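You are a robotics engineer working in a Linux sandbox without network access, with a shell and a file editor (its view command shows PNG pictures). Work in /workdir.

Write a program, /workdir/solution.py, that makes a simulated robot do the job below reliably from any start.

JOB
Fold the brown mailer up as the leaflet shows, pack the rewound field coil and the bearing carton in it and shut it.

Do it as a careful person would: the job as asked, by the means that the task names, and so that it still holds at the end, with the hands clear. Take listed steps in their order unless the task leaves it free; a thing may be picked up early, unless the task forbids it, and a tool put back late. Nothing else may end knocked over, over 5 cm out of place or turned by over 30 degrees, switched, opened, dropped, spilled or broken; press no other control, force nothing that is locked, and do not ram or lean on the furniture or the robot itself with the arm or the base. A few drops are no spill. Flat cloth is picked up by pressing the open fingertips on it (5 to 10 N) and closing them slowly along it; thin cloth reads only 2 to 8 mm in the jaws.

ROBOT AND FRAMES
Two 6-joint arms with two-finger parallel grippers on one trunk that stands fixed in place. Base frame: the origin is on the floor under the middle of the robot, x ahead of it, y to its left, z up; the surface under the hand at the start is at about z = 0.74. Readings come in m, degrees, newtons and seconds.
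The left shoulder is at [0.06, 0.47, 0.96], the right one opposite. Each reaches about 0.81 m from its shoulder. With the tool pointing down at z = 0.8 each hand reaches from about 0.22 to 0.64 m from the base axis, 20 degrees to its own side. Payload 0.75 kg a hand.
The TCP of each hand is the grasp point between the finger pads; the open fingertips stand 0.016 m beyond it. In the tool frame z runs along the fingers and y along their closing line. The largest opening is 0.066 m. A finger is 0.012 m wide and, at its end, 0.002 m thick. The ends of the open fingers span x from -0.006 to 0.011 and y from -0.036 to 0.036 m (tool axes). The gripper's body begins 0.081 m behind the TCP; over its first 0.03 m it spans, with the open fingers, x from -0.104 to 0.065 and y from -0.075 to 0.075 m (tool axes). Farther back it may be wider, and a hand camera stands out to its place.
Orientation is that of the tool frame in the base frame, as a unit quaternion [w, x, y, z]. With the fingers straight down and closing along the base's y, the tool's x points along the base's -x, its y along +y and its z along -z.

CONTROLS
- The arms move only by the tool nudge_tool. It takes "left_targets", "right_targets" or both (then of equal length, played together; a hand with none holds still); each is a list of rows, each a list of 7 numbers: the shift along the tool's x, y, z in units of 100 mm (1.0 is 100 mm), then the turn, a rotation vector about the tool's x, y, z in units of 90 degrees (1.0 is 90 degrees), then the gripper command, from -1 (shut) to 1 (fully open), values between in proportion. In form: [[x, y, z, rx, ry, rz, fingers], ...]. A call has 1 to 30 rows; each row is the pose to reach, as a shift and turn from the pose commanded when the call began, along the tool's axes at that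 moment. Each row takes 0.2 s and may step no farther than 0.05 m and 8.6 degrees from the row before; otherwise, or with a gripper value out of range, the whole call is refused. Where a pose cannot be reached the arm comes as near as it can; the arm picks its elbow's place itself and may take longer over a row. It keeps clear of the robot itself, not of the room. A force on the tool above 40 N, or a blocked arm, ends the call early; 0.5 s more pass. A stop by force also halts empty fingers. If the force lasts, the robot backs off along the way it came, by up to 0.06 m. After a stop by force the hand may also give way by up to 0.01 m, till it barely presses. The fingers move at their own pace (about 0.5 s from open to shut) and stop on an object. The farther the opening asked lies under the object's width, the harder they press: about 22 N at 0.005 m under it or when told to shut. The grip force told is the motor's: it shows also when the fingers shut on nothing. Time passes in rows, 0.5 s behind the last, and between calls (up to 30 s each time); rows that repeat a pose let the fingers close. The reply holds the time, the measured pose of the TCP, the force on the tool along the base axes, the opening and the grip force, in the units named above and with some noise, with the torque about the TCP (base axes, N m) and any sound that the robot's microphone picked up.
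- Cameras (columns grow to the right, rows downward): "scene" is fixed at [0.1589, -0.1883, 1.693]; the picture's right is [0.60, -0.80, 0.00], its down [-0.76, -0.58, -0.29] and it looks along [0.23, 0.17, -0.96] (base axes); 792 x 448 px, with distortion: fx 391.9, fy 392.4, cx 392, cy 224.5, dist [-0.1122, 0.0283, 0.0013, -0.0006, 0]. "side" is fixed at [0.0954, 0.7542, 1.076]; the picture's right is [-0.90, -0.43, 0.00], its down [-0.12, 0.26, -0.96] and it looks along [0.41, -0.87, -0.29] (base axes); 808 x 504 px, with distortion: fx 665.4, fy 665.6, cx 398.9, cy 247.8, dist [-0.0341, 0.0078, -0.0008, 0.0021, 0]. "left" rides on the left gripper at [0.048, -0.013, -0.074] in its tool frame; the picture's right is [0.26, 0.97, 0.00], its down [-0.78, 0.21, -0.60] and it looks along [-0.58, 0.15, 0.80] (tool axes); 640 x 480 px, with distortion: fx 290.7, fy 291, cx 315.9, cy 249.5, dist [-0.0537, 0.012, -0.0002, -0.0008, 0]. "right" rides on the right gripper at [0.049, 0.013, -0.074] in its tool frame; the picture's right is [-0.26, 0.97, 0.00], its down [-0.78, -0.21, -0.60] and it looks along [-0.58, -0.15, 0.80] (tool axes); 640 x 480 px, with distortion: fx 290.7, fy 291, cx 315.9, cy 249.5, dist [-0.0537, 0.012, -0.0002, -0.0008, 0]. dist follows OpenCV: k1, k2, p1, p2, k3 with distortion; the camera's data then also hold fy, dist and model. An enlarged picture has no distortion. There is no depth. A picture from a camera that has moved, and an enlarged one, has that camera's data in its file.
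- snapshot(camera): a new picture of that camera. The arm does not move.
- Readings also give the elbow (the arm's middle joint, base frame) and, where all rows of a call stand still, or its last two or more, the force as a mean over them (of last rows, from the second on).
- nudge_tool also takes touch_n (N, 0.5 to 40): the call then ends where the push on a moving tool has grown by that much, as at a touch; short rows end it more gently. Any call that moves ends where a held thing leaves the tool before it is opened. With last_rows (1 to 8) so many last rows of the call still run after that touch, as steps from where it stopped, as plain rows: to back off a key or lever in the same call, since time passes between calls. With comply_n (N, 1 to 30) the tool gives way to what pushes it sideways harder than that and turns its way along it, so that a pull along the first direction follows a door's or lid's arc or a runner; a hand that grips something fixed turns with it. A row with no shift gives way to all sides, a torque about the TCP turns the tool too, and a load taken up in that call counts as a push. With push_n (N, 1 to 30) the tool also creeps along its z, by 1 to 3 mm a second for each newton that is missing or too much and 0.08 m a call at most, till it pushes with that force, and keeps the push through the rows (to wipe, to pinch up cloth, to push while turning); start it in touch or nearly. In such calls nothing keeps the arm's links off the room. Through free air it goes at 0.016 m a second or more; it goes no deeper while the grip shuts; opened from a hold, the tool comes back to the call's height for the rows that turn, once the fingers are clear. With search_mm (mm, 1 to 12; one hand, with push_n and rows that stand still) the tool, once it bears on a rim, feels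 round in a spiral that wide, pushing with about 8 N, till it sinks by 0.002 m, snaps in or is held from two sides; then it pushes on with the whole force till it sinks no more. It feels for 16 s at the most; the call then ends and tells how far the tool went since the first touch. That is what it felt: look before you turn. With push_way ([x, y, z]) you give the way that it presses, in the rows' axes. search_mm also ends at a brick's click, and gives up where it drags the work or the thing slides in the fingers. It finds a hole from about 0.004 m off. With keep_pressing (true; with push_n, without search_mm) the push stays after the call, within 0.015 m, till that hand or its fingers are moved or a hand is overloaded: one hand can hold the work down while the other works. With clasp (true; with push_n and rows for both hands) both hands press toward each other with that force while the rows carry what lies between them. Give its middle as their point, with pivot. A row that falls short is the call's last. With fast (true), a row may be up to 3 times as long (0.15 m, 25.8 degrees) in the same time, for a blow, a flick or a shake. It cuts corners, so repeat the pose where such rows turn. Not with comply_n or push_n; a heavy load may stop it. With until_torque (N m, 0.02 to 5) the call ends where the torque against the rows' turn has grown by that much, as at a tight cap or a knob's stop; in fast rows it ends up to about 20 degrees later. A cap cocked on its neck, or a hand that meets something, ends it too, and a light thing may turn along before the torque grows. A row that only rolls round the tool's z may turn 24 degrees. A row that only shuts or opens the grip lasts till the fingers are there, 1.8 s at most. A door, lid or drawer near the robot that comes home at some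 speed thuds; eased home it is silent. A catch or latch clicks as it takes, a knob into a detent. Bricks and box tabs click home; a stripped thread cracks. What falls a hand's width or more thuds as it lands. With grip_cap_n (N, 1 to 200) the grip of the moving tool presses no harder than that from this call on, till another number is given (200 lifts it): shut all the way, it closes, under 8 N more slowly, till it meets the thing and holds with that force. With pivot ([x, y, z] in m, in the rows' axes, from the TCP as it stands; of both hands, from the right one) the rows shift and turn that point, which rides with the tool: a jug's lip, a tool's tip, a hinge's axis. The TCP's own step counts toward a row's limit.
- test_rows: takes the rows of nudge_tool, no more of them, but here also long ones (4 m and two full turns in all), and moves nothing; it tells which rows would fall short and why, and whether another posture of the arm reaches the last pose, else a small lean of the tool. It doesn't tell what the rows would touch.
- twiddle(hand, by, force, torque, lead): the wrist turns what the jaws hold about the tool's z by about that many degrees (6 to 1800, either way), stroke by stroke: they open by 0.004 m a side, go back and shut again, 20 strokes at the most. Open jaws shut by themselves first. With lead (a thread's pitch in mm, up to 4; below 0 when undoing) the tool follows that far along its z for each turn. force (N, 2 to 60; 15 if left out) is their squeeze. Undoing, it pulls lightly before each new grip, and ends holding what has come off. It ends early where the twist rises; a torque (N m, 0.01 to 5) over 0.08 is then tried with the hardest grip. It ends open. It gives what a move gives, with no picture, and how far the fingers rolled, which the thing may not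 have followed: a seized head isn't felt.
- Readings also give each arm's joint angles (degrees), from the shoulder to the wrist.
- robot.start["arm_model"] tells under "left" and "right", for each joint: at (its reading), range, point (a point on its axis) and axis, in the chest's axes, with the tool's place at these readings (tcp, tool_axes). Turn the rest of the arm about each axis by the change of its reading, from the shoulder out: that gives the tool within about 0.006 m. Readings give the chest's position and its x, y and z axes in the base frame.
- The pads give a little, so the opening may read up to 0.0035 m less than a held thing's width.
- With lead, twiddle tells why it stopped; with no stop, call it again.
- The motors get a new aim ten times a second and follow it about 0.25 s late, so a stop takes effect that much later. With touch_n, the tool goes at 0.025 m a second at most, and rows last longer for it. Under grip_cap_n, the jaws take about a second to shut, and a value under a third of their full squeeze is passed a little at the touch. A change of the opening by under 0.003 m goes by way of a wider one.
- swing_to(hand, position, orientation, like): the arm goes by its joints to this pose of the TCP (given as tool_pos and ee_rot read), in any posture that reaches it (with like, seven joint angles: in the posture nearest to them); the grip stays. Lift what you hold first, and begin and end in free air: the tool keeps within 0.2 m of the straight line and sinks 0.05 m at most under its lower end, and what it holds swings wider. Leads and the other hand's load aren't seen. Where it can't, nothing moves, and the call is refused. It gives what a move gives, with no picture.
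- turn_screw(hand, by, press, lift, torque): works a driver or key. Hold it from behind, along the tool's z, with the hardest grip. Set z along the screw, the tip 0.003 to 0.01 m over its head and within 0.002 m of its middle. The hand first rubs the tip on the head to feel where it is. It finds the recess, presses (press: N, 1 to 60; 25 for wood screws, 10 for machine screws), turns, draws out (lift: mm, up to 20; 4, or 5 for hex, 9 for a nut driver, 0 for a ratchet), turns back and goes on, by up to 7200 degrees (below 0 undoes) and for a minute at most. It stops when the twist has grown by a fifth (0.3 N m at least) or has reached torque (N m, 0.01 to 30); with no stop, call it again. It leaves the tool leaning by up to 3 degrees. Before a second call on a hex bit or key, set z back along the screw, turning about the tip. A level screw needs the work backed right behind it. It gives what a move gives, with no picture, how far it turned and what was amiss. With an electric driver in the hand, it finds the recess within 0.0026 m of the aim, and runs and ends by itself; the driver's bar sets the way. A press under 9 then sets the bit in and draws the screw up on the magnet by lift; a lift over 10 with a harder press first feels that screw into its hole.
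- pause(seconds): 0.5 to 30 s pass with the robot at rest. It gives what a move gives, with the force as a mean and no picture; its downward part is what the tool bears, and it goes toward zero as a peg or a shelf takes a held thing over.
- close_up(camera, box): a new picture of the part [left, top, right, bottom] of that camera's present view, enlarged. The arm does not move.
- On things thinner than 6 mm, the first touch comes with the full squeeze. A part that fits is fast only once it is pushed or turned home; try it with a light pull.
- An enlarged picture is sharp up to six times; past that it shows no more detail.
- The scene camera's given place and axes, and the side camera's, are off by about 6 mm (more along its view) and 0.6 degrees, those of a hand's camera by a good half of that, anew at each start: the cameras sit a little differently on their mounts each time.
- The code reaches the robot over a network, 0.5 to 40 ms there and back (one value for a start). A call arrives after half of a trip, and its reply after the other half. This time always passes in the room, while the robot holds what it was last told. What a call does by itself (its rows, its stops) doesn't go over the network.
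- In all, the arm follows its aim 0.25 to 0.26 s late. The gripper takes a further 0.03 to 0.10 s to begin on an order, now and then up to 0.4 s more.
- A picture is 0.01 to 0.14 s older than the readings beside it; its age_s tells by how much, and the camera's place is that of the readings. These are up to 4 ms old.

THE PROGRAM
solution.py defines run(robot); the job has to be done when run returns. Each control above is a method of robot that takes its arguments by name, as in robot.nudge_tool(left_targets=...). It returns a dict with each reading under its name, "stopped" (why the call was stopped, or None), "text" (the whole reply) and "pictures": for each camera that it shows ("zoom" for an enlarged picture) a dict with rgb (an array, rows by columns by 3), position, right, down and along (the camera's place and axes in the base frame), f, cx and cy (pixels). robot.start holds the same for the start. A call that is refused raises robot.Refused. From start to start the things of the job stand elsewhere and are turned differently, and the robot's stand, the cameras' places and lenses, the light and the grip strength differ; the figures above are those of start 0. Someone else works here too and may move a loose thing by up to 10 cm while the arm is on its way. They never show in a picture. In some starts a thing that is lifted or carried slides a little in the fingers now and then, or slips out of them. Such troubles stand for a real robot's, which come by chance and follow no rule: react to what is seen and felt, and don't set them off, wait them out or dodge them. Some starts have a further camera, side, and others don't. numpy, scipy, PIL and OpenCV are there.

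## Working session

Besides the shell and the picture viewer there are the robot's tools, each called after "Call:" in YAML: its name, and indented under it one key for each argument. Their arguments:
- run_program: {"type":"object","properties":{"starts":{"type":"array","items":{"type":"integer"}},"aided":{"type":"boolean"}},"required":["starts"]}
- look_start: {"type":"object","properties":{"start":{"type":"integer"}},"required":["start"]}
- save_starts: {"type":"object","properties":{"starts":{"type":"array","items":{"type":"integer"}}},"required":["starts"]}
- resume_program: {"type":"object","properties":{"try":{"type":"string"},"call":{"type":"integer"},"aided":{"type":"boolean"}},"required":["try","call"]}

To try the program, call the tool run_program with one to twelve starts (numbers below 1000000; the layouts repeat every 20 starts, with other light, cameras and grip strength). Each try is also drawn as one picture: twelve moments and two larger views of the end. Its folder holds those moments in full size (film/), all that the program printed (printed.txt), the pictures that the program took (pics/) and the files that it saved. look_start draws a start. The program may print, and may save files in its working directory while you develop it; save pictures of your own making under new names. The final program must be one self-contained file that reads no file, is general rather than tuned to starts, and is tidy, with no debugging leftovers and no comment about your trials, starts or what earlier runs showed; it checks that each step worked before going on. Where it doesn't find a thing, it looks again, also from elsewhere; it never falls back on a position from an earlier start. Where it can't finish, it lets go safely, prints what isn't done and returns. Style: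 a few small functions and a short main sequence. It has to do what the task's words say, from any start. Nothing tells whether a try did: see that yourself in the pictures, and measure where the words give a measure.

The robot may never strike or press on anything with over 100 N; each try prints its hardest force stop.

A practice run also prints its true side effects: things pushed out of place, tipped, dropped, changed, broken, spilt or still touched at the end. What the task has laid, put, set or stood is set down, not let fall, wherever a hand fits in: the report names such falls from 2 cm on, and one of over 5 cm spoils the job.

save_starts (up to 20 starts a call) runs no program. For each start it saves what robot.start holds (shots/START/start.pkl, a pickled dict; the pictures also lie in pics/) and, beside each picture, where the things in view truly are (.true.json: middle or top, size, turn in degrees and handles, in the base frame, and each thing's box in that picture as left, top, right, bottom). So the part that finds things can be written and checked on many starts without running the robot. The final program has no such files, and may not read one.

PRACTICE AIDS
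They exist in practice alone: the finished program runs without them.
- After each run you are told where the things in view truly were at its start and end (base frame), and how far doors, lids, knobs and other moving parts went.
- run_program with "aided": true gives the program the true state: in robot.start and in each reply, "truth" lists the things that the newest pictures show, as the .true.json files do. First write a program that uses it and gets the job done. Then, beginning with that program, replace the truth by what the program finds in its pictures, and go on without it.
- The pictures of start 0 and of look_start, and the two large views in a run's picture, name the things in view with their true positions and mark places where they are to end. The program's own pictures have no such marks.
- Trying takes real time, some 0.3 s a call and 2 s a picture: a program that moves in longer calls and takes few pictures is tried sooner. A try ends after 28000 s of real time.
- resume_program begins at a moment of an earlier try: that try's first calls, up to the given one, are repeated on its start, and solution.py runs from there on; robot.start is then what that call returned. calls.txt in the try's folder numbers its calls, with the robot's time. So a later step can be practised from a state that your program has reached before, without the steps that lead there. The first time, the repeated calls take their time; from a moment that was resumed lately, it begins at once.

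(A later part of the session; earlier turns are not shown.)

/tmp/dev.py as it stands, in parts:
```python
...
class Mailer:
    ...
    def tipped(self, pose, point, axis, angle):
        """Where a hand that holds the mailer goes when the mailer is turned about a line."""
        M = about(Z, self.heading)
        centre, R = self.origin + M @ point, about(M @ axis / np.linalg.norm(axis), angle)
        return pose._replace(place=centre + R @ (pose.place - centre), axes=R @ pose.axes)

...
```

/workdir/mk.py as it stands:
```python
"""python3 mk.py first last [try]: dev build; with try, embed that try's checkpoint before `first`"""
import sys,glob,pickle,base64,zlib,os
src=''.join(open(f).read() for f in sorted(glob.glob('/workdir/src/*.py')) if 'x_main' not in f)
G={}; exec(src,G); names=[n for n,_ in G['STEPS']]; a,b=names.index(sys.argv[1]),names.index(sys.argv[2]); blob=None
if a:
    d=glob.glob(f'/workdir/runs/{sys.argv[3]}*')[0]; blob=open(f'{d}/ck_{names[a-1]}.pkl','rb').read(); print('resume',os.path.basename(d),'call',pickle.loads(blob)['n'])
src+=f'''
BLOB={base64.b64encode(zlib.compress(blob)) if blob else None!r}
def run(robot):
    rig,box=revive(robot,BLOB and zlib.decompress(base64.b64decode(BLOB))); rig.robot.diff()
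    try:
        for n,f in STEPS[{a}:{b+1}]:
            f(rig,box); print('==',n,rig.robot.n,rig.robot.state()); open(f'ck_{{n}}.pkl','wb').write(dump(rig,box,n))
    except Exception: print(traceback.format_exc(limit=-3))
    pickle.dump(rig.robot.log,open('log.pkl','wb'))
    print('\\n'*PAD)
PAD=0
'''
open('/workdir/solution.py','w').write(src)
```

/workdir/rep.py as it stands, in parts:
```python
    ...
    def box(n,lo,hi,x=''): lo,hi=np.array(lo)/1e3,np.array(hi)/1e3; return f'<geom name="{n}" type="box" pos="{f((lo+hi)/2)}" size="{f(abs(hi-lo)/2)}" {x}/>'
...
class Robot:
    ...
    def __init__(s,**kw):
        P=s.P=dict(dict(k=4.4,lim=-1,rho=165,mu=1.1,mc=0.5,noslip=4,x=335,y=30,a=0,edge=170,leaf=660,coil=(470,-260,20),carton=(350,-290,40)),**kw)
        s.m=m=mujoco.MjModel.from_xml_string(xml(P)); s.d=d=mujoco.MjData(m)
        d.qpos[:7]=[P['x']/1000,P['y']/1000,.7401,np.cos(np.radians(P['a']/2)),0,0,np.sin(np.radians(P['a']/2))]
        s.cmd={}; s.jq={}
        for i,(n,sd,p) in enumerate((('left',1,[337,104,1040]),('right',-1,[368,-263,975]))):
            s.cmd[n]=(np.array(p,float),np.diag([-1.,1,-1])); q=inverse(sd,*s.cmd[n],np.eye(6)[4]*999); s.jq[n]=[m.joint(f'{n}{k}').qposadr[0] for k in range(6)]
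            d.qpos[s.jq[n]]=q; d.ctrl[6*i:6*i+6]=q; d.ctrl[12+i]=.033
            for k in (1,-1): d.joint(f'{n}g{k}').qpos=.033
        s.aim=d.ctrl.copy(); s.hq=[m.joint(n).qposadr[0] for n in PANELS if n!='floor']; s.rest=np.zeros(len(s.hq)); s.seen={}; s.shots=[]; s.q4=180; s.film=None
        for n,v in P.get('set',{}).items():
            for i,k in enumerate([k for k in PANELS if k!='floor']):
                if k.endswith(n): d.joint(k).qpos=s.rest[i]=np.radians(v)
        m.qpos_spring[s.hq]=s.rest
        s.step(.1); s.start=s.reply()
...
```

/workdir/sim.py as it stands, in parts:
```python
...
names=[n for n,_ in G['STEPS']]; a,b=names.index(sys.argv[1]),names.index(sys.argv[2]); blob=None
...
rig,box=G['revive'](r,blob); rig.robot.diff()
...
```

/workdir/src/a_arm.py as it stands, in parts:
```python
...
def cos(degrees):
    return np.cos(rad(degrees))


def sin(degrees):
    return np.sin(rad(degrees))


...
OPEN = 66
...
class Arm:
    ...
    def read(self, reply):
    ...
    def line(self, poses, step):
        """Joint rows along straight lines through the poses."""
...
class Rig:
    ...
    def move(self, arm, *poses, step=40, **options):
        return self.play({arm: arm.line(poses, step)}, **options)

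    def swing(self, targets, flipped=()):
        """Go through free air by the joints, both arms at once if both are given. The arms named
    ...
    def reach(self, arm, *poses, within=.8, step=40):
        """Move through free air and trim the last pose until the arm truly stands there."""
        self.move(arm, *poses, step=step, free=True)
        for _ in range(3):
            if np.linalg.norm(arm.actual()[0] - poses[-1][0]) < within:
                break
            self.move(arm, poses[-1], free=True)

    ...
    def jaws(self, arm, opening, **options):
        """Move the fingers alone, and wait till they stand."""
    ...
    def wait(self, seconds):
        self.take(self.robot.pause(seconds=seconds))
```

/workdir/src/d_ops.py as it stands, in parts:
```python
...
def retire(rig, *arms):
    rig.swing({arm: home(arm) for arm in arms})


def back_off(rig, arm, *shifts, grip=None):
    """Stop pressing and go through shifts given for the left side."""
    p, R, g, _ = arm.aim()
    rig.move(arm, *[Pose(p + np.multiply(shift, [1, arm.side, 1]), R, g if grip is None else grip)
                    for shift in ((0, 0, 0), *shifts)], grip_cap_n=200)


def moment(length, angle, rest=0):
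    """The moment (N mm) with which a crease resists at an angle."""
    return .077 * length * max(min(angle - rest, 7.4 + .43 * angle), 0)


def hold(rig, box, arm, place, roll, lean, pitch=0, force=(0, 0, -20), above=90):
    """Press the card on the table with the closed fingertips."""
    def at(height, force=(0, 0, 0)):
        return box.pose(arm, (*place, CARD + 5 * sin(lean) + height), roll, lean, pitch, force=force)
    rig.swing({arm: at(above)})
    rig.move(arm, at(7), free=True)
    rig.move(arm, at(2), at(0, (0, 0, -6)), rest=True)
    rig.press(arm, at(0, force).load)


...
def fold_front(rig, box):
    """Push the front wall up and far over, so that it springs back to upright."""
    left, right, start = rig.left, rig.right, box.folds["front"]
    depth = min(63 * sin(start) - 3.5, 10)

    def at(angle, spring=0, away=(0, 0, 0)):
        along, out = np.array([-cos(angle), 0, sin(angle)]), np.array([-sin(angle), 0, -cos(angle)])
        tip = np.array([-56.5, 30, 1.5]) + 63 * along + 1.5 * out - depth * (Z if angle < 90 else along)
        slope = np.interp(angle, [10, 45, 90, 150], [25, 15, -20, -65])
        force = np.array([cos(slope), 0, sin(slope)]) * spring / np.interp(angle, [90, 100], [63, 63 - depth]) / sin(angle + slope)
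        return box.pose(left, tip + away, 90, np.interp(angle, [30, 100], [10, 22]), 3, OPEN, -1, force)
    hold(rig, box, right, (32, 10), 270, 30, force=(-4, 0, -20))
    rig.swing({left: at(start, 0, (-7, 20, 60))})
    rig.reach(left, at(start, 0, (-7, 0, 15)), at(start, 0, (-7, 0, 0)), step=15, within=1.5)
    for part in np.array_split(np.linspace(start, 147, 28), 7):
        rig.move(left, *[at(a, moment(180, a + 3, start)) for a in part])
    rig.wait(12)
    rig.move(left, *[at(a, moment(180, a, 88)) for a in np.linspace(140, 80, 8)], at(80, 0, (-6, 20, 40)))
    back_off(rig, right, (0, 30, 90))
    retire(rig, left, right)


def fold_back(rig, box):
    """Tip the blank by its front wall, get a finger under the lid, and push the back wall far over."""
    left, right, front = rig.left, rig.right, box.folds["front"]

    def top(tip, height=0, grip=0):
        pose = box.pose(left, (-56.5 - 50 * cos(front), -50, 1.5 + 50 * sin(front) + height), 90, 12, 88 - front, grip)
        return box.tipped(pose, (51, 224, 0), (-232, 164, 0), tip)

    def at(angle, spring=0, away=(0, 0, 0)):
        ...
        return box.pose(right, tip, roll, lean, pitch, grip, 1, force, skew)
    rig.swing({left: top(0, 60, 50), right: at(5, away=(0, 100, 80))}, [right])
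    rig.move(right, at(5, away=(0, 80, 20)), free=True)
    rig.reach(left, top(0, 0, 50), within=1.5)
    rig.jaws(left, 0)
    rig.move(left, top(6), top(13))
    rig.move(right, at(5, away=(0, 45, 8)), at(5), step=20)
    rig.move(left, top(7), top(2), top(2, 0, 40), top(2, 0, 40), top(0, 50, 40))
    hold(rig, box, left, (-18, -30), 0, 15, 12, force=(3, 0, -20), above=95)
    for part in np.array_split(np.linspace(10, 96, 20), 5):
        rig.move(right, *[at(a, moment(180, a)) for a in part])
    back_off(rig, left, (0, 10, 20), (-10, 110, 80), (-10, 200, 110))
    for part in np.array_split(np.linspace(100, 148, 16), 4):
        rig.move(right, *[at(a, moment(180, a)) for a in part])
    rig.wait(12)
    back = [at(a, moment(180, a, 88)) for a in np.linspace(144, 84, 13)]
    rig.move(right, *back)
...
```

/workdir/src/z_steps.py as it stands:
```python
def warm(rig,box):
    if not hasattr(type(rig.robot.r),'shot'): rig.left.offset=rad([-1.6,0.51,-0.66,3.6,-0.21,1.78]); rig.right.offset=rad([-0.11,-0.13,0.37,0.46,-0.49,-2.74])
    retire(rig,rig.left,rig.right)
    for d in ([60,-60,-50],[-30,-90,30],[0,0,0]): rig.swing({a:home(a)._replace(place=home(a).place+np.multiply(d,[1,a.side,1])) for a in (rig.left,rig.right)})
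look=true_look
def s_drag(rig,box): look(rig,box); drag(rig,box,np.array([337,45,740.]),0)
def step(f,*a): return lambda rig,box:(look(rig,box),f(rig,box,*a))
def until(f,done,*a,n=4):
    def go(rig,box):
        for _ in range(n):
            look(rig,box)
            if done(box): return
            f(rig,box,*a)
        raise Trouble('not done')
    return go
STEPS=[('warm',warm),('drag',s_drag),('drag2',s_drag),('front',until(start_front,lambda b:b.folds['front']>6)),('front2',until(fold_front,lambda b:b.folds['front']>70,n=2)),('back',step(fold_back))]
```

Call:
run_program:
  starts: [0]
  aided: true

```text
start 0: the program ran to its end; ended at 138 s after 71 calls; force stops 0; side effects: none; picture: runs/027_start0/film.png
truly, at the start (base frame, m): brown mailer middle [0.349, 0.038, 0.741], turned -70.0 degrees; rewound field coil middle [0.471, -0.202, 0.748], turned -18.0 degrees; brown mailer inside top [0.353, 0.039, 0.743], turned -70.0 degrees; bearing carton middle [0.356, -0.248, 0.748], turned -115.0 degrees; brown mailer right inner wall middle [0.417, -0.144, 0.741], turned to 0.0 degrees (shut 90.0, open 0.0); brown mailer right wall top middle [0.405, -0.112, 0.741], turned to 0.0 degrees (shut 90.0, open 0.0); brown mailer right front ear middle [0.308, -0.1, 0.741], turned to -0.0 degrees (shut 90.0, open 0.0); brown mailer right outer wall middle [0.393, -0.08, 0.741], turned to -0.0 degrees (shut 90.0, open 0.0); brown mailer left outer wall middle [0.306, 0.155, 0.741], turned to -0.0 degrees (shut 90.0, open 0.0); brown mailer left back ear middle [0.391, 0.176, 0.741], turned to 0.0 degrees (shut 90.0, open 0.0); brown mailer left wall top middle [0.294, 0.188, 0.741], turned to 0.0 degrees (shut 90.0, open 0.0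); brown mailer back wall middle [0.432, 0.068, 0.741], turned to -0.0 degrees (shut 90.0, open 0.0); brown mailer left front ear middle [0.228, 0.115, 0.741], turned to -0.0 degrees (shut 90.0, open 0.0); brown mailer front wall middle [0.267, 0.007, 0.741], turned to 0.0 degrees (shut 90.0, open 0.0); brown mailer left inner wall middle [0.282, 0.22, 0.741], turned to 0.0 degrees (shut 90.0, open 0.0); brown mailer right back ear middle [0.47, -0.04, 0.741], turned to 0.0 degrees (shut 90.0, open 0.0)
truly, at the end (base frame, m): brown mailer middle [0.348, 0.039, 0.742], turned -87.0 degrees; rewound field coil middle [0.471, -0.202, 0.748], turned -18.0 degrees; brown mailer inside top [0.352, 0.039, 0.743], turned -87.0 degrees; bearing carton middle [0.356, -0.248, 0.748], turned -115.0 degrees; yellow pilot lamp middle [0.37, 0.351, 0.763], turned -90.0 degrees; red link plug middle [0.31, 0.349, 0.762], turned -90.0 degrees; brown mailer left inner wall middle [0.339, 0.233, 0.742], turned to -0.0 degrees (shut 90.0, open 0.0); brown mailer right inner wall middle [0.356, -0.155, 0.742], turned to -0.0 degrees (shut 90.0, open 0.0); brown mailer left wall top middle [0.34, 0.199, 0.742], turned to 0.4 degrees (shut 90.0, open 0.0); red pilot lamp middle [0.37, 0.395, 0.763], turned -90.0 degrees; blue link plug middle [0.31, 0.395, 0.762], turned -90.0 degrees; brown mailer left outer wall middle [0.342, 0.164, 0.742], turned to 0.0 degrees (shut 90.0, open 0.0); brown mailer right wall top middle [0.355, -0.121, 0.742], turned to 0.4 degrees (shut 90.0, open 0.0); brown mailer left front ear middle [0.274, 0.151, 0.769], turned to 0.0 degrees (shut 90.0, open 0.0); lamp block middle [0.34, 0.395, 0.747], turned -90.0 degrees; brown mailer right front ear middle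 [0.284, -0.079, 0.769], turned to -0.1 degrees (shut 90.0, open 0.0)
truly, parts that move: brown mailer right inner wall turns from 90 (shut) to 0 (open) degrees: 0 at the start, 0 to 0 on the way, -0 at the end; brown mailer right wall top turns from 90 (shut) to 0 (open) degrees: 0 at the start, 0 to 0.7 on the way, 0.4 at the end; brown mailer right front ear turns from 90 (shut) to 0 (open) degrees: -0 at the start, -0.1 to -0 on the way, -0.1 at the end; brown mailer right outer wall turns from 90 (shut) to 0 (open) degrees: -0 at the start, -0 to 0.7 on the way, 0.1 at the end; brown mailer left outer wall turns from 90 (shut) to 0 (open) degrees: -0 at the start, -0.1 to 0.1 on the way, 0 at the end; brown mailer left back ear turns from 90 (shut) to 0 (open) degrees: 0 at the start, 0 to 0.1 on the way, 0.1 at the end; brown mailer left wall top turns from 90 (shut) to 0 (open) degrees: 0 at the start, 0 to 0.6 on the way, 0.4 at the end; brown mailer back wall turns from 90 (shut) to 0 (open) degrees: -0 at the start, -0.1 to 0.1 on the way, 0 at the end
0.4) op65.9 | 
== front 34 lt=1 rt=1 at=(352,41,1,h3,t0)
36 t54 R26 tip(33,-11,94.7) e(0.5,-1.1,-0.8) op0.0 | 
37 t55 R4 tip(32,-10,13.9) e(-0.0,0.3,1.4) op0.0 | 
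38 t56 R3 tip(32,-11,5.7) e(0.1,-0.5,0.3) op0.0 | at=(352,41,0,h3,t0)
39 t57 R1 tip(30,-12,5.6) e(-1.7,-2.0,0.4) op0.0 | rt=0 at=(351,40,0,h3,t0)
40 t59 L7 tip(-91,50,65.4) e(2.0,-0.5,0.1) op65.9 | lt=0 at=(351,39,0,h3,t0)
41 t61 L6 tip(-93,35,3.8) e(-0.4,5.0,-1.4) op65.9 | 
42 t62 L2 tip(-91,30,5.7) e(1.2,-0.3,0.4) op65.9 | 
43 t63 L4 tip(-82,28,21.3) e(-1.4,-1.7,0.2) op65.9 | F=24
44 t64 L4 tip(-46,36,43.4) e(21.0,6.1,4.2) op65.9 | F=67 ro=1
45 t66 L4 tip(-17,44,51.8) e(31.9,13.7,0.0) op65.9 | F=101
46 t67 L4 tip(15,54,57.0) e(42.6,23.2,-0.4) op65.9 | F=131 ro=0
47 t68 L4 tip(47,69,52.7) e(55.3,38.5,-3.0) op65.9 | F=65
48 t70 L4 tip(58,72,38.2) e(49.1,41.5,-9.3) op65.9 | 
49 t71 L4 tip(60,70,17.6) e(37.6,38.8,-16.3) op65.9 | 
50 t84 | at=(350,39,0,h3,t0)
51 t86 L10 tip(-42,49,94.9) e(0.3,-0.8,-1.4) op65.9 | 
52 t88 R5 tip(30,-39,91.3) e(-0.4,0.5,-4.2) op0.0 | at=(350,40,1,h3,t0)
53 t93 L26 tip(9,232,144.0) e(-0.3,0.7,-0.7) op65.9 R26 tip(-17,-272,144.7) e(-0.9,1.1,-0.0) op65.9 | 
55 t99 R26 tip(33,-11,96.1) e(0.8,-0.7,0.6) op0.3 | 
56 t100 R4 tip(34,-8,15.0) e(1.8,1.5,2.4) op0.3 | 
57 t102 R3 tip(33,-11,5.8) e(0.6,-1.0,0.4) op0.3 | at=(350,40,0,h3,t0)
58 t102 R1 tip(31,-12,5.6) e(-1.2,-2.0,0.5) op0.3 | at=(349,39,0,h3,t0)
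59 t104 L6 tip(-60,51,110.2) e(-1.7,0.8,0.6) op65.9 | 
60 t106 L6 tip(-57,30,50.3) e(1.2,-0.2,0.6) op65.9 | at=(349,38,0,h3,t0)
61 t107 L4 tip(-31,34,54.4) e(10.6,4.3,1.0) op65.9 | F=84
62 t109 L4 tip(-9,39,56.0) e(19.5,9.0,-0.0) op65.9 | F=110
63 t110 L4 tip(25,54,55.5) e(41.6,24.0,-0.4) op65.9 | F=74 at=(348,38,0,h3,t0)
64 t111 L4 tip(43,65,47.3) e(48.6,34.8,-6.1) op65.9 | F=66
65 t113 L4 tip(55,72,37.9) e(50.2,41.5,-10.7) op65.9 | 
66 t114 L4 tip(60,73,28.2) e(45.8,42.2,-13.5) op65.9 | 
67 t115 L4 tip(60,73,15.7) e(38.7,41.4,-17.6) op65.9 | 
68 t128 | 
69 t130 L10 tip(-43,49,96.2) e(-1.1,-0.6,1.2) op65.9 | 
70 t132 R5 tip(30,-41,91.7) e(-0.9,-0.8,-3.8) op0.3 | at=(348,39,1,h3,t0)
71 t138 L26 tip(11,234,145.0) e(0.0,1.8,0.3) op65.9 R26 tip(-15,-272,143.3) e(-1.7,-0.2,-1.4) op65.8 | 
Traceback (most recent call last):
  File "solution.py", line 578, in run
    f(rig,box); print('==',n,rig.robot.n,rig.robot.state()); open(f'ck_{n}.pkl','wb').write(dump(rig,box,n))
    ~^^^^^^^^^
  File "solution.py", line 569, in go
    raise Trouble('not done')
<run_path>.Trouble: not done
```

```bash
cd /workdir && sed -i 's/return .077 \* length/return .0185 * length/' src/d_ops.py && sed -i 's/dict(k=4.4,/dict(k=1.05,/' rep.py && python3 - <<'E'
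s=open('mk.py').read()
s=s.replace("if a:\n","if len(sys.argv)>3:\n").replace("ck_{names[a-1]}.pkl","ck_{(sys.argv+[names[a-1]])[4]}.pkl")
open('mk.py','w').write(s)
s=open('src/d_ops.py').read()
s=s.replace("force=(0, 0, -20)","force=(0, 0, -14)").replace("(-4, 0, -20)","(-1, 0, -14)").replace("(3, 0, -20)","(1, 0, -14)")
open('src/d_ops.py','w').write(s)
E
python3 sim.py front2 back v=0 "set={'front':11}" | cut -c1-600;  python3 mk.py front back 027 front
```

```text
== front2 44s q4>30 F=83 at=(337,30,1,h-0,t0) 
    floor / R-f1 6.2; floor / R-f-1 6.3; front l / L-f-1 15.7; front / L-f-1 2.8
== back 59s q4>0 F=82 B=78 L=13 rw=3 at=(327,43,1,h4,t0) 
    front / L-f1 14.3; front r / L-f1 6.0; front / L-f-1 11.2; front r / L-f-1 8.6; R wing / R-f-1 22.3; floor / L-f-1 11.7; floor / L-f1 1.1; lid / R-f-1 21.7; lid / R-f1 19.4; R wing / R-f1 19.9
resume 027_start0 call 34
```

Call:
resume_program:
  try: "027_start0"
  call: 34
  aided: true

```text
start 0: the program ran to its end; ended at 156 s after 51 calls; force stops 0; side effects: none; picture: runs/028_start0/film.png
truly, at the start (base frame, m): brown mailer middle [0.349, 0.038, 0.741], turned -70.0 degrees; rewound field coil middle [0.471, -0.202, 0.748], turned -18.0 degrees; brown mailer inside top [0.353, 0.039, 0.743], turned -70.0 degrees; bearing carton middle [0.356, -0.248, 0.748], turned -115.0 degrees; brown mailer right inner wall middle [0.417, -0.144, 0.741], turned to 0.0 degrees (shut 90.0, open 0.0); brown mailer right wall top middle [0.405, -0.112, 0.741], turned to 0.0 degrees (shut 90.0, open 0.0); brown mailer right front ear middle [0.308, -0.1, 0.741], turned to -0.0 degrees (shut 90.0, open 0.0); brown mailer right outer wall middle [0.393, -0.08, 0.741], turned to -0.0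 degrees (shut 90.0, open 0.0); brown mailer left outer wall middle [0.306, 0.155, 0.741], turned to -0.0 degrees (shut 90.0, open 0.0); brown mailer left back ear middle [0.391, 0.176, 0.741], turned to 0.0 degrees (shut 90.0, open 0.0); brown mailer left wall top middle [0.294, 0.188, 0.741], turned to 0.0 degrees (shut 90.0, open 0.0); brown mailer back wall middle [0.432, 0.068, 0.741], turned to -0.0 degrees (shut 90.0, open 0.0); brown mailer left front ear middle [0.228, 0.115, 0.741], turned to -0.0 degrees (shut 90.0, open 0.0); brown mailer front wall middle [0.267, 0.007, 0.741], turned to 0.0 degrees (shut 90.0, open 0.0); brown mailer left inner wall middle [0.282, 0.22, 0.741], turned to 0.0 degrees (shut 90.0, open 0.0); brown mailer right back ear middle [0.47, -0.04, 0.741], turned to 0.0 degrees (shut 90.0, open 0.0)
truly, at the end (base frame, m): brown mailer middle [0.342, 0.076, 0.741], turned -100.0 degrees; rewound field coil middle [0.471, -0.202, 0.748], turned -18.0 degrees; brown mailer inside top [0.345, 0.075, 0.743], turned -100.0 degrees; bearing carton middle [0.356, -0.248, 0.748], turned -115.0 degrees; brown mailer left front ear middle [0.297, 0.2, 0.771], turned to -12.2 degrees (shut 90.0, open 0.0); brown mailer left inner wall middle [0.376, 0.267, 0.743], turned to 0.6 degrees (shut 90.0, open 0.0); yellow pilot lamp middle [0.37, 0.351, 0.763], turned -90.0 degrees; red link plug middle [0.31, 0.349, 0.762], turned -90.0 degrees; brown mailer left wall top middle [0.37, 0.234, 0.742], turned to 0.9 degrees (shut 90.0, open 0.0); brown mailer left outer wall middle [0.364, 0.199, 0.742], turned to 0.5 degrees (shut 90.0, open 0.0); red pilot lamp middle [0.37, 0.395, 0.763], turned -90.0 degrees; blue link plug middle [0.31, 0.395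, 0.762], turned -90.0 degrees; brown mailer left back ear middle [0.436, 0.176, 0.765], turned to 0.2 degrees (shut 90.0, open 0.0); brown mailer left lid wing middle [0.487, 0.157, 0.835], turned to 1.2 degrees (shut 90.0, open 0.0); lamp block middle [0.34, 0.395, 0.747], turned -90.0 degrees; brown mailer right inner wall middle [0.307, -0.115, 0.742], turned to 0.1 degrees (shut 90.0, open 0.0)
truly, parts that move: brown mailer right inner wall turns from 90 (shut) to 0 (open) degrees: 0 at the start, 0 to 0.1 on the way, 0.1 at the end; brown mailer right wall top turns from 90 (shut) to 0 (open) degrees: 0 at the start, -0.1 to 0.6 on the way, -0.1 at the end; brown mailer right front ear turns from 90 (shut) to 0 (open) degrees: -0 at the start, -29.4 to -0 on the way, -14 at the end; brown mailer right outer wall turns from 90 (shut) to 0 (open) degrees: -0 at the start, -0.1 to 0.6 on the way, 0 at the end; brown mailer left outer wall turns from 90 (shut) to 0 (open) degrees: -0 at the start, -0.1 to 1.2 on the way, 0.5 at the end; brown mailer left back ear turns from 90 (shut) to 0 (open) degrees: 0 at the start, 0 to 0.2 on the way, 0.2 at the end; brown mailer left wall top turns from 90 (shut) to 0 (open) degrees: 0 at the start, 0 to 0.9 on the way, 0.9 at the end; brown mailer back wall turns from 90 (shut) to 0 (open) degrees: -0 at the start, -0.1 to 109.3 on the way, 56 at the end
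= front2 55 lfe=-14 rfe=-14 at=(351,40,1,h3,t0)
57 t100 L30 tip(-61,-51,110.7) e(-2.5,-0.8,-0.8) op50.3 R30 tip(153,-146,122.1) e(6.4,3.8,5.7) op65.6 | 
58 t100 L2 tip(-61,-51,110.7) e(-2.4,-0.9,-0.7) op50.3 R2 tip(143,-149,115.7) e(-3.3,0.9,-0.8) op65.6 | 
59 t102 R3 tip(144,-128,55.9) e(-1.7,2.0,-0.6) op65.6 | 
60 t103 L3 tip(-58,-51,54.2) e(0.7,-0.7,2.8) op50.3 | 
61 t104 L2 tip(-58,-50,52.0) e(0.3,0.0,0.5) op50.3 | 
62 t105 L2 tip(-58,-50,51.8) e(0.4,0.0,0.3) op2.8 | at=(352,40,0,h3,t0)
63 t106 L2 tip(-58,-50,51.7) e(0.5,0.1,0.3) op2.8 | 
64 t107 L2 tip(-44,-35,111.4) e(3.8,-0.6,-3.3) op2.8 | F=89 at=(358,46,45,h4,t12)
65 t108 R5 tip(145,-49,34.8) e(-1.1,0.3,-1.7) op65.6 | lw=2 at=(356,46,45,h4,t12)
66 t110 L6 tip(-58,-48,95.6) e(0.8,1.6,-5.9) op39.8 | F=88 B=1 lw=1 rw=3 at=(354,44,9,h5,t7)
67 t114 L14 tip(-19,-30,96.4) e(-1.1,0.3,-2.9) op0.0 | lo=1 at=(354,45,9,h5,t7)
68 t115 L4 tip(-17,-31,11.6) e(1.3,-0.6,0.3) op0.0 | 
69 t116 L3 tip(-16,-30,6.4) e(1.6,0.3,2.1) op0.0 | B=5 L=2 rw=9 ro=1 at=(354,45,4,h5,t4)
70 t117 L1 tip(-17,-28,5.6) e(1.1,1.9,1.3) op0.0 | F=85 B=7 rw=11 ro=0 at=(353,47,2,h5,t2)
71 t118 R4 tip(124,-61,56.2) e(0.7,-2.6,-7.8) op66.0 | F=84 B=15 L=4 rw=10 at=(353,48,3,h5,t2)
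72 t120 R4 tip(104,-69,67.1) e(2.8,-5.0,-7.2) op53.9 | B=33 rw=6
73 t121 R4 tip(93,-72,66.3) e(0.5,-5.4,-8.8) op13.4 | B=57 L=3 rw=3 at=(352,48,2,h5,t1)
74 t122 R4 tip(72,-72,71.6) e(-2.2,-6.2,-10.1) op2.7 | B=80 L=2 rw=0 at=(352,48,0,h5,t0)
75 t124 R4 tip(44,-73,70.8) e(-3.1,-7.0,-12.1) op2.9 | B=103 L=0 at=(352,49,0,h5,t0)
76 t126 L8 tip(-20,169,115.9) e(-1.9,-0.7,1.6) op0.0 | B=96 L=2 lt=1 rw=-2 at=(335,55,0,h5,t0)
77 t127 R4 tip(21,-67,70.0) e(-7.1,-1.1,-8.8) op3.3 | B=105 L=3 at=(332,54,0,h5,t0)
78 t129 R4 tip(3,-67,61.9) e(-6.1,-0.5,-7.1) op6.0 | B=109 L=2 li=1 rbe=-1 rw=2 at=(308,48,0,h12,t0)
79 t130 R4 tip(-18,-76,41.0) e(-5.0,-3.1,-7.3) op32.1 | B=74 L=1 rbe=-15 rw=5 at=(267,53,0,h2,t0)
80 t132 R4 tip(-18,-84,32.9) e(5.1,-3.0,3.7) op48.1 | B=75 L=2 lo=0 rbe=-18 rw=8 at=(264,53,1,h3,t0)
81 t144 | rbe=-19 at=(264,53,0,h3,t0)
82 t148 R16 tip(66,-65,82.7) e(0.7,1.3,-0.8) op2.0 | B=69 L=1 lfe=-12 rbe=-6 rw=1 at=(366,69,20,h0,t19)
83 t150 R2 tip(66,-65,82.1) e(0.6,1.2,-1.3) op50.1 | B=56 L=0 lo=1 at=(343,77,0,h-8,t0)
84 t151 R4 tip(62,-167,100.7) e(1.7,-0.9,-2.8) op50.1 | F=83 lo=0 at=(342,76,0,h-10,t0)
85 t156 L23 tip(8,233,141.4) e(-2.5,0.7,-3.3) op65.7 R23 tip(-15,-272,143.8) e(0.1,-0.6,-0.9) op66.1 | 
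== back 85 lfe=-12 lw=1 lt=1 li=1 at=(342,76,0,h-10,t0)
```

```bash
cd /workdir && head -24 runs/028_start0/printed.txt | cut -c1-200; ls runs/028_start0/film
```

```text
== front 35 lt=1 rt=1 at=(352,41,1,h3,t0)
37 t53 R26 tip(33,-12,94.0) e(1.0,-2.3,-1.4) op0.0 | F=12 rt=0 at=(352,42,1,h3,t0)
38 t55 R4 tip(34,-9,16.3) e(2.4,0.8,3.7) op0.0 | 
39 t56 R3 tip(33,-11,5.7) e(0.7,-1.2,0.3) op0.0 | at=(352,42,0,h3,t0)
40 t56 R1 tip(32,-13,5.5) e(-0.2,-2.3,0.3) op0.0 | at=(351,41,0,h3,t0)
41 t58 L7 tip(-91,49,64.8) e(2.0,-0.6,-0.4) op65.8 | lt=0
42 t60 L6 tip(-92,32,5.8) e(0.8,1.9,0.5) op65.8 | 
43 t61 L2 tip(-91,29,5.7) e(1.3,-0.6,0.4) op65.8 | 
44 t62 L4 tip(-82,32,17.6) e(-1.8,1.9,-3.4) op65.8 | F=22
45 t64 L4 tip(-74,31,33.9) e(-5.5,0.8,-5.1) op65.8 | F=38 at=(351,41,1,h3,t0)
46 t65 L4 tip(-53,30,51.0) e(-2.9,-0.3,-0.7) op65.8 | F=63 at=(351,41,0,h3,t0)
47 t66 L4 tip(-28,30,57.1) e(0.9,-0.1,-0.1) op65.8 | F=88 at=(351,41,1,h3,t0)
48 t68 L4 tip(-8,32,54.7) e(0.8,1.8,-0.9) op65.8 | F=110 at=(351,41,0,h3,t0)
49 t69 L4 tip(11,35,45.2) e(3.0,5.1,-2.3) op65.8 | F=134
50 t70 L4 tip(18,31,36.9) e(-3.2,0.9,2.9) op65.8 | F=145 lfe=-20 rfe=-20
51 t83 | F=147 lfe=-29 rfe=-29 at=(351,40,0,h3,t0)
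52 t86 L10 tip(-42,50,93.9) e(-0.2,-0.3,-2.3) op65.8 | F=88 lfe=-14 rfe=-14
53 t87 R4 tip(30,-40,89.4) e(-0.8,-0.3,-6.0) op0.0 | at=(351,40,1,h3,t0)
54 t93 L26 tip(9,231,143.6) e(-0.6,0.4,-1.1) op65.8 R26 tip(-18,-272,143.9) e(-2.0,1.2,-0.8) op65.6 | 
== front2 55 lfe=-14 rfe=-14 at=(351,40,1,h3,t0)
57 t100 L30 tip(-61,-51,110.7) e(-2.5,-0.8,-0.8) op50.3 R30 tip(153,-146,122.1) e(6.4,3.8,5.7) op65.6 | 
58 t100 L2 tip(-61,-51,110.7) e(-2.4,-0.9,-0.7) op50.3 R2 tip(143,-149,115.7) e(-3.3,0.9,-0.8) op65.6 | 
59 t102 R3 tip(144,-128,55.9) e(-1.7,2.0,-0.6) op65.6 | 
60 t103 L3 tip(-58,-51,54.2) e(0.7,-0.7,2.8) op50.3 | 
00_0s.png
01_12s.png
02_30s.png
03_44s.png
04_47s.png
05_58s.png
06_69s.png
07_93s.png
08_99s.png
09_114s.png
10_144s.png
11_156s.png
```

View /workdir/runs/028_start0/film.png

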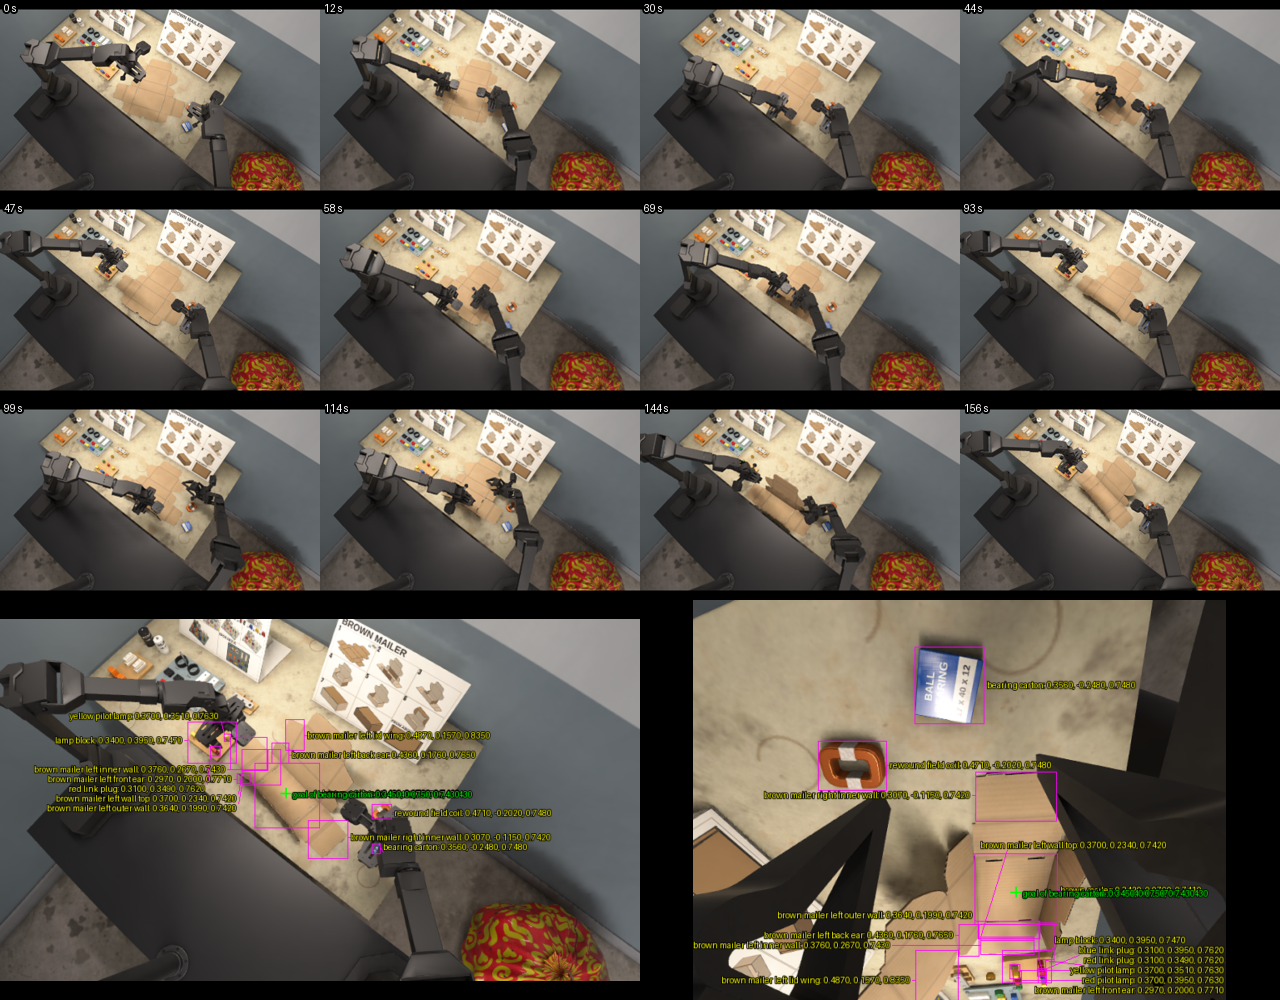

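```bash
cd /workdir && sed -i 's/lim=-1,/lim=-90,/' rep.py && python3 - <<'E'
s=open('src/d_ops.py').read()
a=s.index('def fold_back'); 
s=s[:a]+'''def tip_up(rig, box, arm, line, angle):
    """Pinch the front wall and tip the mailer about a line; returns the poses that set it down again."""
    front = box.folds["front"]

    def top(tip, height=0, grip=0):
        pose = box.pose(arm, (-56.5 - 50 * cos(front), line[0], 1.5 + 50 * sin(front) + height), 90, 12, 88 - front, grip)
        return box.tipped(pose, *line[1:], tip)
    rig.swing({arm: top(0, 60, 50)})
    rig.reach(arm, top(0, 0, 50), within=2.5)
    rig.jaws(arm, 0)
    rig.move(arm, top(angle / 2), top(angle))
    return top(angle / 2), top(2), top(2, 0, 40), top(2, 0, 40), top(0, 50, 40)


def fold_back(rig, box):
    """Get a finger under the lid, and push the back wall up and far over."""
    left, right, start = rig.left, rig.right, max(box.folds["back"], 0)

    def at(angle, rest=None, away=(0, 0, 0), back=False):
        radius, lean, pitch, skew, grip = (np.interp(angle, [5, 25, 45, 65, 96, 120, 132, 148], row) for row in (
            [92, 92, 92, 92, 88, 82, 78, 74], [60, 78, 88, 92, 98, 110, 120, 130], [4, 28, 50, 70, 100, 122, 134, 150],
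            [0, 5, 10, 10, 10, 5, 0, 0], [OPEN, OPEN] + [46] * 6))
        along, out = np.array([cos(angle), 0, sin(angle)]), np.array([sin(angle), 0, -cos(angle)])
        force = 0 if rest is None else moment(180, angle, rest) / radius
        return box.pose(right, [56.5, 66, 0] + radius * along + away, 180, lean, pitch, grip, 1,
                        -force * (out + (0 if back else .5) * along), skew)
    if start < 40:
        rig.swing({right: at(5, away=(0, 100, 80))}, [right])
        rig.move(right, at(5, away=(0, 80, 20)), free=True)
        down = tip_up(rig, box, left, (-50, (51, 224, 0), (-232, 164, 0)), 13)
        rig.move(right, at(5, away=(0, 45, 8)), at(5), step=20)
        rig.move(left, *down)
        hold(rig, box, left, (-18, -30), 0, 15, 12, above=95)
        rig.move(right, *[at(a, 0) for a in np.linspace(10, 100, 20)], *[at(a, 55, back=True) for a in np.linspace(92, 52, 6)])
        back_off(rig, left, (0, 10, 20), (-10, 110, 100))
        start = 55
    hold(rig, box, left, (0, 180), 270, 20, grip=OPEN)
    for part in np.array_split(np.linspace(start, 148, 20), 4):
        rig.move(right, *[at(a, start) for a in part])
    rig.wait(12)
    rig.move(right, *[at(a, 88, back=True) for a in np.linspace(144, 80, 10)], at(80, away=(0, 100, 15)))
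    back_off(rig, left, (0, 0, 90))
    retire(rig, left, right)
'''
s=s.replace('''force=(0, 0, -14), above=90):''','''force=(0, 0, -14), above=90, grip=0):''').replace("roll, lean, pitch, force=force)","roll, lean, pitch, grip, force=force)")
open('src/d_ops.py','w').write(s)
E
python3 sim.py front2 front2 v=0 "set={'front':11}" | cut -c1-600; python3 sim.py back back film=3 "views=((250,20),)" span=.55 rng=-44,-8 | tail -17| cut -c1-600
```

```text
== front2 44s q4>30 F=83 at=(335,26,0,h1,t0) 
    floor / R-f1 4.6; floor / R-f-1 4.6; front l / L-f-1 14.3
39 t84 L6 tip(-26,80,104.2) e(0.3,-0.0,-0.1) op-1.0 | B=51 L=1 ro=-1 at=(334,30,2,h2,t1)
40 t91 L30 tip(-6,165,93.5) e(-0.2,-0.1,-0.1) op66.0 | B=50 at=(333,30,2,h2,t1)
41 t93 L8 tip(-0,180,94.6) e(-0.2,-0.2,-0.1) op66.0 | lo=1
42 t94 L4 tip(0,180,11.9) e(0.2,-0.5,0.2) op66.0 | 
43 t96 L3 tip(-1,181,4.6) e(-1.0,0.9,-0.1) op66.0 | B=51 at=(333,30,1,h2,t1)
44 t96 L1 tip(-1,181,4.6) e(-0.9,1.0,-0.1) op66.0 | 
45 t98 R5 tip(60,-69,91.3) e(2.1,-1.8,-0.4) op46.1 | B=71 L=8 lo=0 ro=0 at=(333,30,1,h2,t0)
46 t99 R5 tip(25,-71,83.5) e(4.6,-1.6,2.3) op46.2 | B=92 L=15 lt=-1 li=1
47 t101 R5 tip(-9,-78,55.4) e(-3.2,-3.0,0.4) op46.3 | B=114 L=54 rw=-4 at=(333,30,0,h2,t0)
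48 t102 R5 tip(-22,-84,36.0) e(-5.9,-3.2,11.7) op46.4 | F=74 B=137 L=29 T=1 lbe=-5 rbe=-5 rw=0 at=(333,30,0,h1,t0)
49 t114 | F=81 L=28 lbe=-6 lt=-2 at=(334,31,0,h1,t0)
50 t118 R18 tip(50,-168,105.7) e(0.5,-0.5,-0.1) op46.0 | F=83 B=81 L=26 T=0 lbe=0 lt=-1 rbe=0 rw=4 at=(334,31,1,h1,t0)
51 t120 L4 tip(-0,181,94.2) e(-0.3,0.5,-0.6) op66.0 | li=0 at=(334,31,1,h2,t0)
52 t126 L30 tip(14,240,138.9) e(-0.6,0.2,-0.5) op66.0 R30 tip(11,-259,144.6) e(0.0,-0.2,-0.1) op66.0 | 
53 t127 L3 tip(18,246,144.2) e(-0.6,0.2,-0.5) op66.0 R3 tip(11,-259,144.6) e(0.0,-0.2,-0.1) op66.0 | 
== back 76s q4>0 F=83 B=81 L=26 lt=-1 rw=4 at=(334,31,1,h2,t0) 
    front / L-f-1 12.1; front / L-f1 12.5; front r / L-f1 8.8; front r / L-f-1 8.5; R wing / R-f-1 1.1; floor / L-f-1 12.9; floor / L-f1 2.1; lid / R-f-1 21.7; L inner / L-f1 7.6; L inner / L-f-1 12.7; R wing / R-f1 3.6
```

```bash
cd /workdir && python3 - <<'E'
s=open('src/d_ops.py').read()
a=s.index('def fold_back'); 
s=s[:a]+'''def behind_lid(box, arm, angle, radius, lean, skew, grip, spring=0, away=(0, 0, 0)):
    """The hand lies across the lid's edge, with one fingertip on its outer face."""
    along, out = np.array([cos(angle), 0, sin(angle)]), np.array([sin(angle), 0, -cos(angle)])
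    return box.pose(arm, [56.5, 70, 0] + radius * along + away, 180, lean, angle + 3, grip, 1, -out * spring / radius, skew)


def start_back(rig, box):
    """Get a finger under the lid, and push the back wall upright."""
    left, right = rig.left, rig.right

    def at(angle, rest=None, away=(0, 0, 0)):
        lean, skew, grip = (np.interp(angle, [5, 25, 45, 65], row) for row in ([60, 78, 88, 92], [0, 5, 10, 10], [OPEN, OPEN, 46, 46]))
        return behind_lid(box, right, angle, 90, lean, skew, grip, 0 if rest is None else moment(180, angle, rest), away)
    rig.swing({right: at(5, away=(0, 100, 80))}, [right])
    rig.move(right, at(5, away=(0, 80, 20)), free=True)
    down = tip_up(rig, box, left, (-50, (51, 224, 0), (-232, 164, 0)), 13)
    rig.move(right, at(5, away=(0, 45, 8)), at(5), step=20)
    rig.move(left, *down)
    hold(rig, box, left, (-18, -30), 0, 15, 12, above=95)
    rig.move(right, *[at(a, 0) for a in np.linspace(10, 104, 20)])
    rig.wait(5)
    rig.move(right, *[at(a, 55) for a in np.linspace(96, 50, 7)], at(50, away=(0, 100, 10)))
    back_off(rig, left, (0, 10, 20), (-10, 110, 100))
    retire(rig, left, right)


def fold_back(rig, box):
    """Push the back wall far over, holding the mailer by its left side, clear of the lid's way."""
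    left, right, start = rig.left, rig.right, box.folds["back"]

    def at(angle, rest=None, away=(0, 0, 0)):
        lean, skew = np.interp(angle, [55, 90, 148], [98, 104, 130]), np.interp(angle, [90, 135], [20, 0])
        return behind_lid(box, right, angle, 68, lean, skew, 46, 0 if rest is None else moment(180, angle, rest), away)
    hold(rig, box, left, (0, 180), 270, 20, grip=OPEN)
    rig.swing({right: at(start - 12, away=(0, 110, 50))}, [right])
    rig.move(right, at(start - 12, away=(0, 80, 10)), at(start - 10), free=True)
    for part in np.array_split(np.linspace(start, 148, 20), 4):
        rig.move(right, *[at(a, start) for a in part])
    rig.wait(12)
    rig.move(right, *[at(a, 88) for a in np.linspace(144, 78, 10)], at(78, away=(0, 100, 15)))
    back_off(rig, left, (0, 0, 90))
    retire(rig, left, right)
'''
open('src/d_ops.py','w').write(s)
s=open('src/z_steps.py').read()
s=s.replace("('back',step(fold_back))","('back',until(start_back,lambda b:b.folds['back']>40,n=2)),('back2',until(fold_back,lambda b:b.folds['back']>75,n=2))")
open('src/z_steps.py','w').write(s)
E
python3 sim.py back back v=0| cut -c1-600; python3 sim.py back2 back2 film=3 "views=((250,20),)" span=.55 rng=-44,-8 | tail -14| cut -c1-600
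```

```text
== back 44s q4>1 F=83 B=49 L=-2 T=-1 rw=5 at=(336,30,1,h3,t0) 
    front / L-f-1 12.1; front / L-f1 11.6; front r / L-f1 8.9; front r / L-f-1 7.9; R wing / R-f-1 2.7; floor / L-f-1 12.8; floor / L-f1 2.1; lid / R-f-1 2.9; L-cube / lid 0.8
45 t111 R30 tip(108,-174,111.0) e(11.1,8.4,2.8) op46.0 | li=1 at=(336,30,1,h2,t0)
46 t112 R2 tip(96,-183,108.5) e(0.0,-0.2,-0.1) op46.0 | 
47 t114 R6 tip(92,-72,59.9) e(-1.4,1.3,-0.0) op46.0 | B=50
48 t115 R6 tip(59,-75,71.2) e(1.2,-0.7,0.6) op46.1 | B=70 L=1
49 t117 R5 tip(28,-77,65.2) e(0.8,-0.4,1.0) op46.2 | B=96 L=7
50 t118 R5 tip(3,-81,46.4) e(-0.6,-0.3,0.4) op46.3 | B=123 L=4 T=0 at=(335,30,1,h2,t0)
51 t120 R5 tip(-7,-85,30.2) e(2.8,-0.6,9.2) op46.5 | B=138 L=13 lbe=-6 rbe=-6 at=(332,29,0,h1,t0)
52 t132 | F=82 T=1 lbe=-9 rbe=-14 rw=6 at=(323,28,1,h-2,t0)
53 t136 R17 tip(49,-176,84.9) e(0.9,-1.0,-0.1) op46.0 | B=80 L=0 T=0 lbe=0 rbe=-2 rw=5 at=(322,27,1,h-2,t0)
54 t137 L4 tip(-1,180,94.1) e(-0.6,0.5,-0.6) op66.0 | li=0 at=(323,27,1,h-2,t0)
55 t144 L30 tip(16,229,133.6) e(-0.9,0.2,-0.6) op66.0 R30 tip(3,-263,144.7) e(0.2,-0.3,-0.0) op66.0 | 
56 t145 L5 tip(24,242,144.1) e(-0.9,0.2,-0.6) op66.0 R5 tip(3,-263,144.7) e(0.2,-0.3,-0.0) op66.0 | 
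== back2 49s q4>3 F=82 B=80 lt=-1 rbe=-2 rw=5 at=(323,27,1,h-2,t0) 
    L inner / L-f1 7.4; L inner / L-f-1 12.1; lid / R-f-1 8.6; back / R-f-1 4.9; R back ear / R-f1 3.1
```

```bash
cd /workdir && python3 mk.py front2 back2 028 front2
```

```text
resume 028_start0 call 55
```

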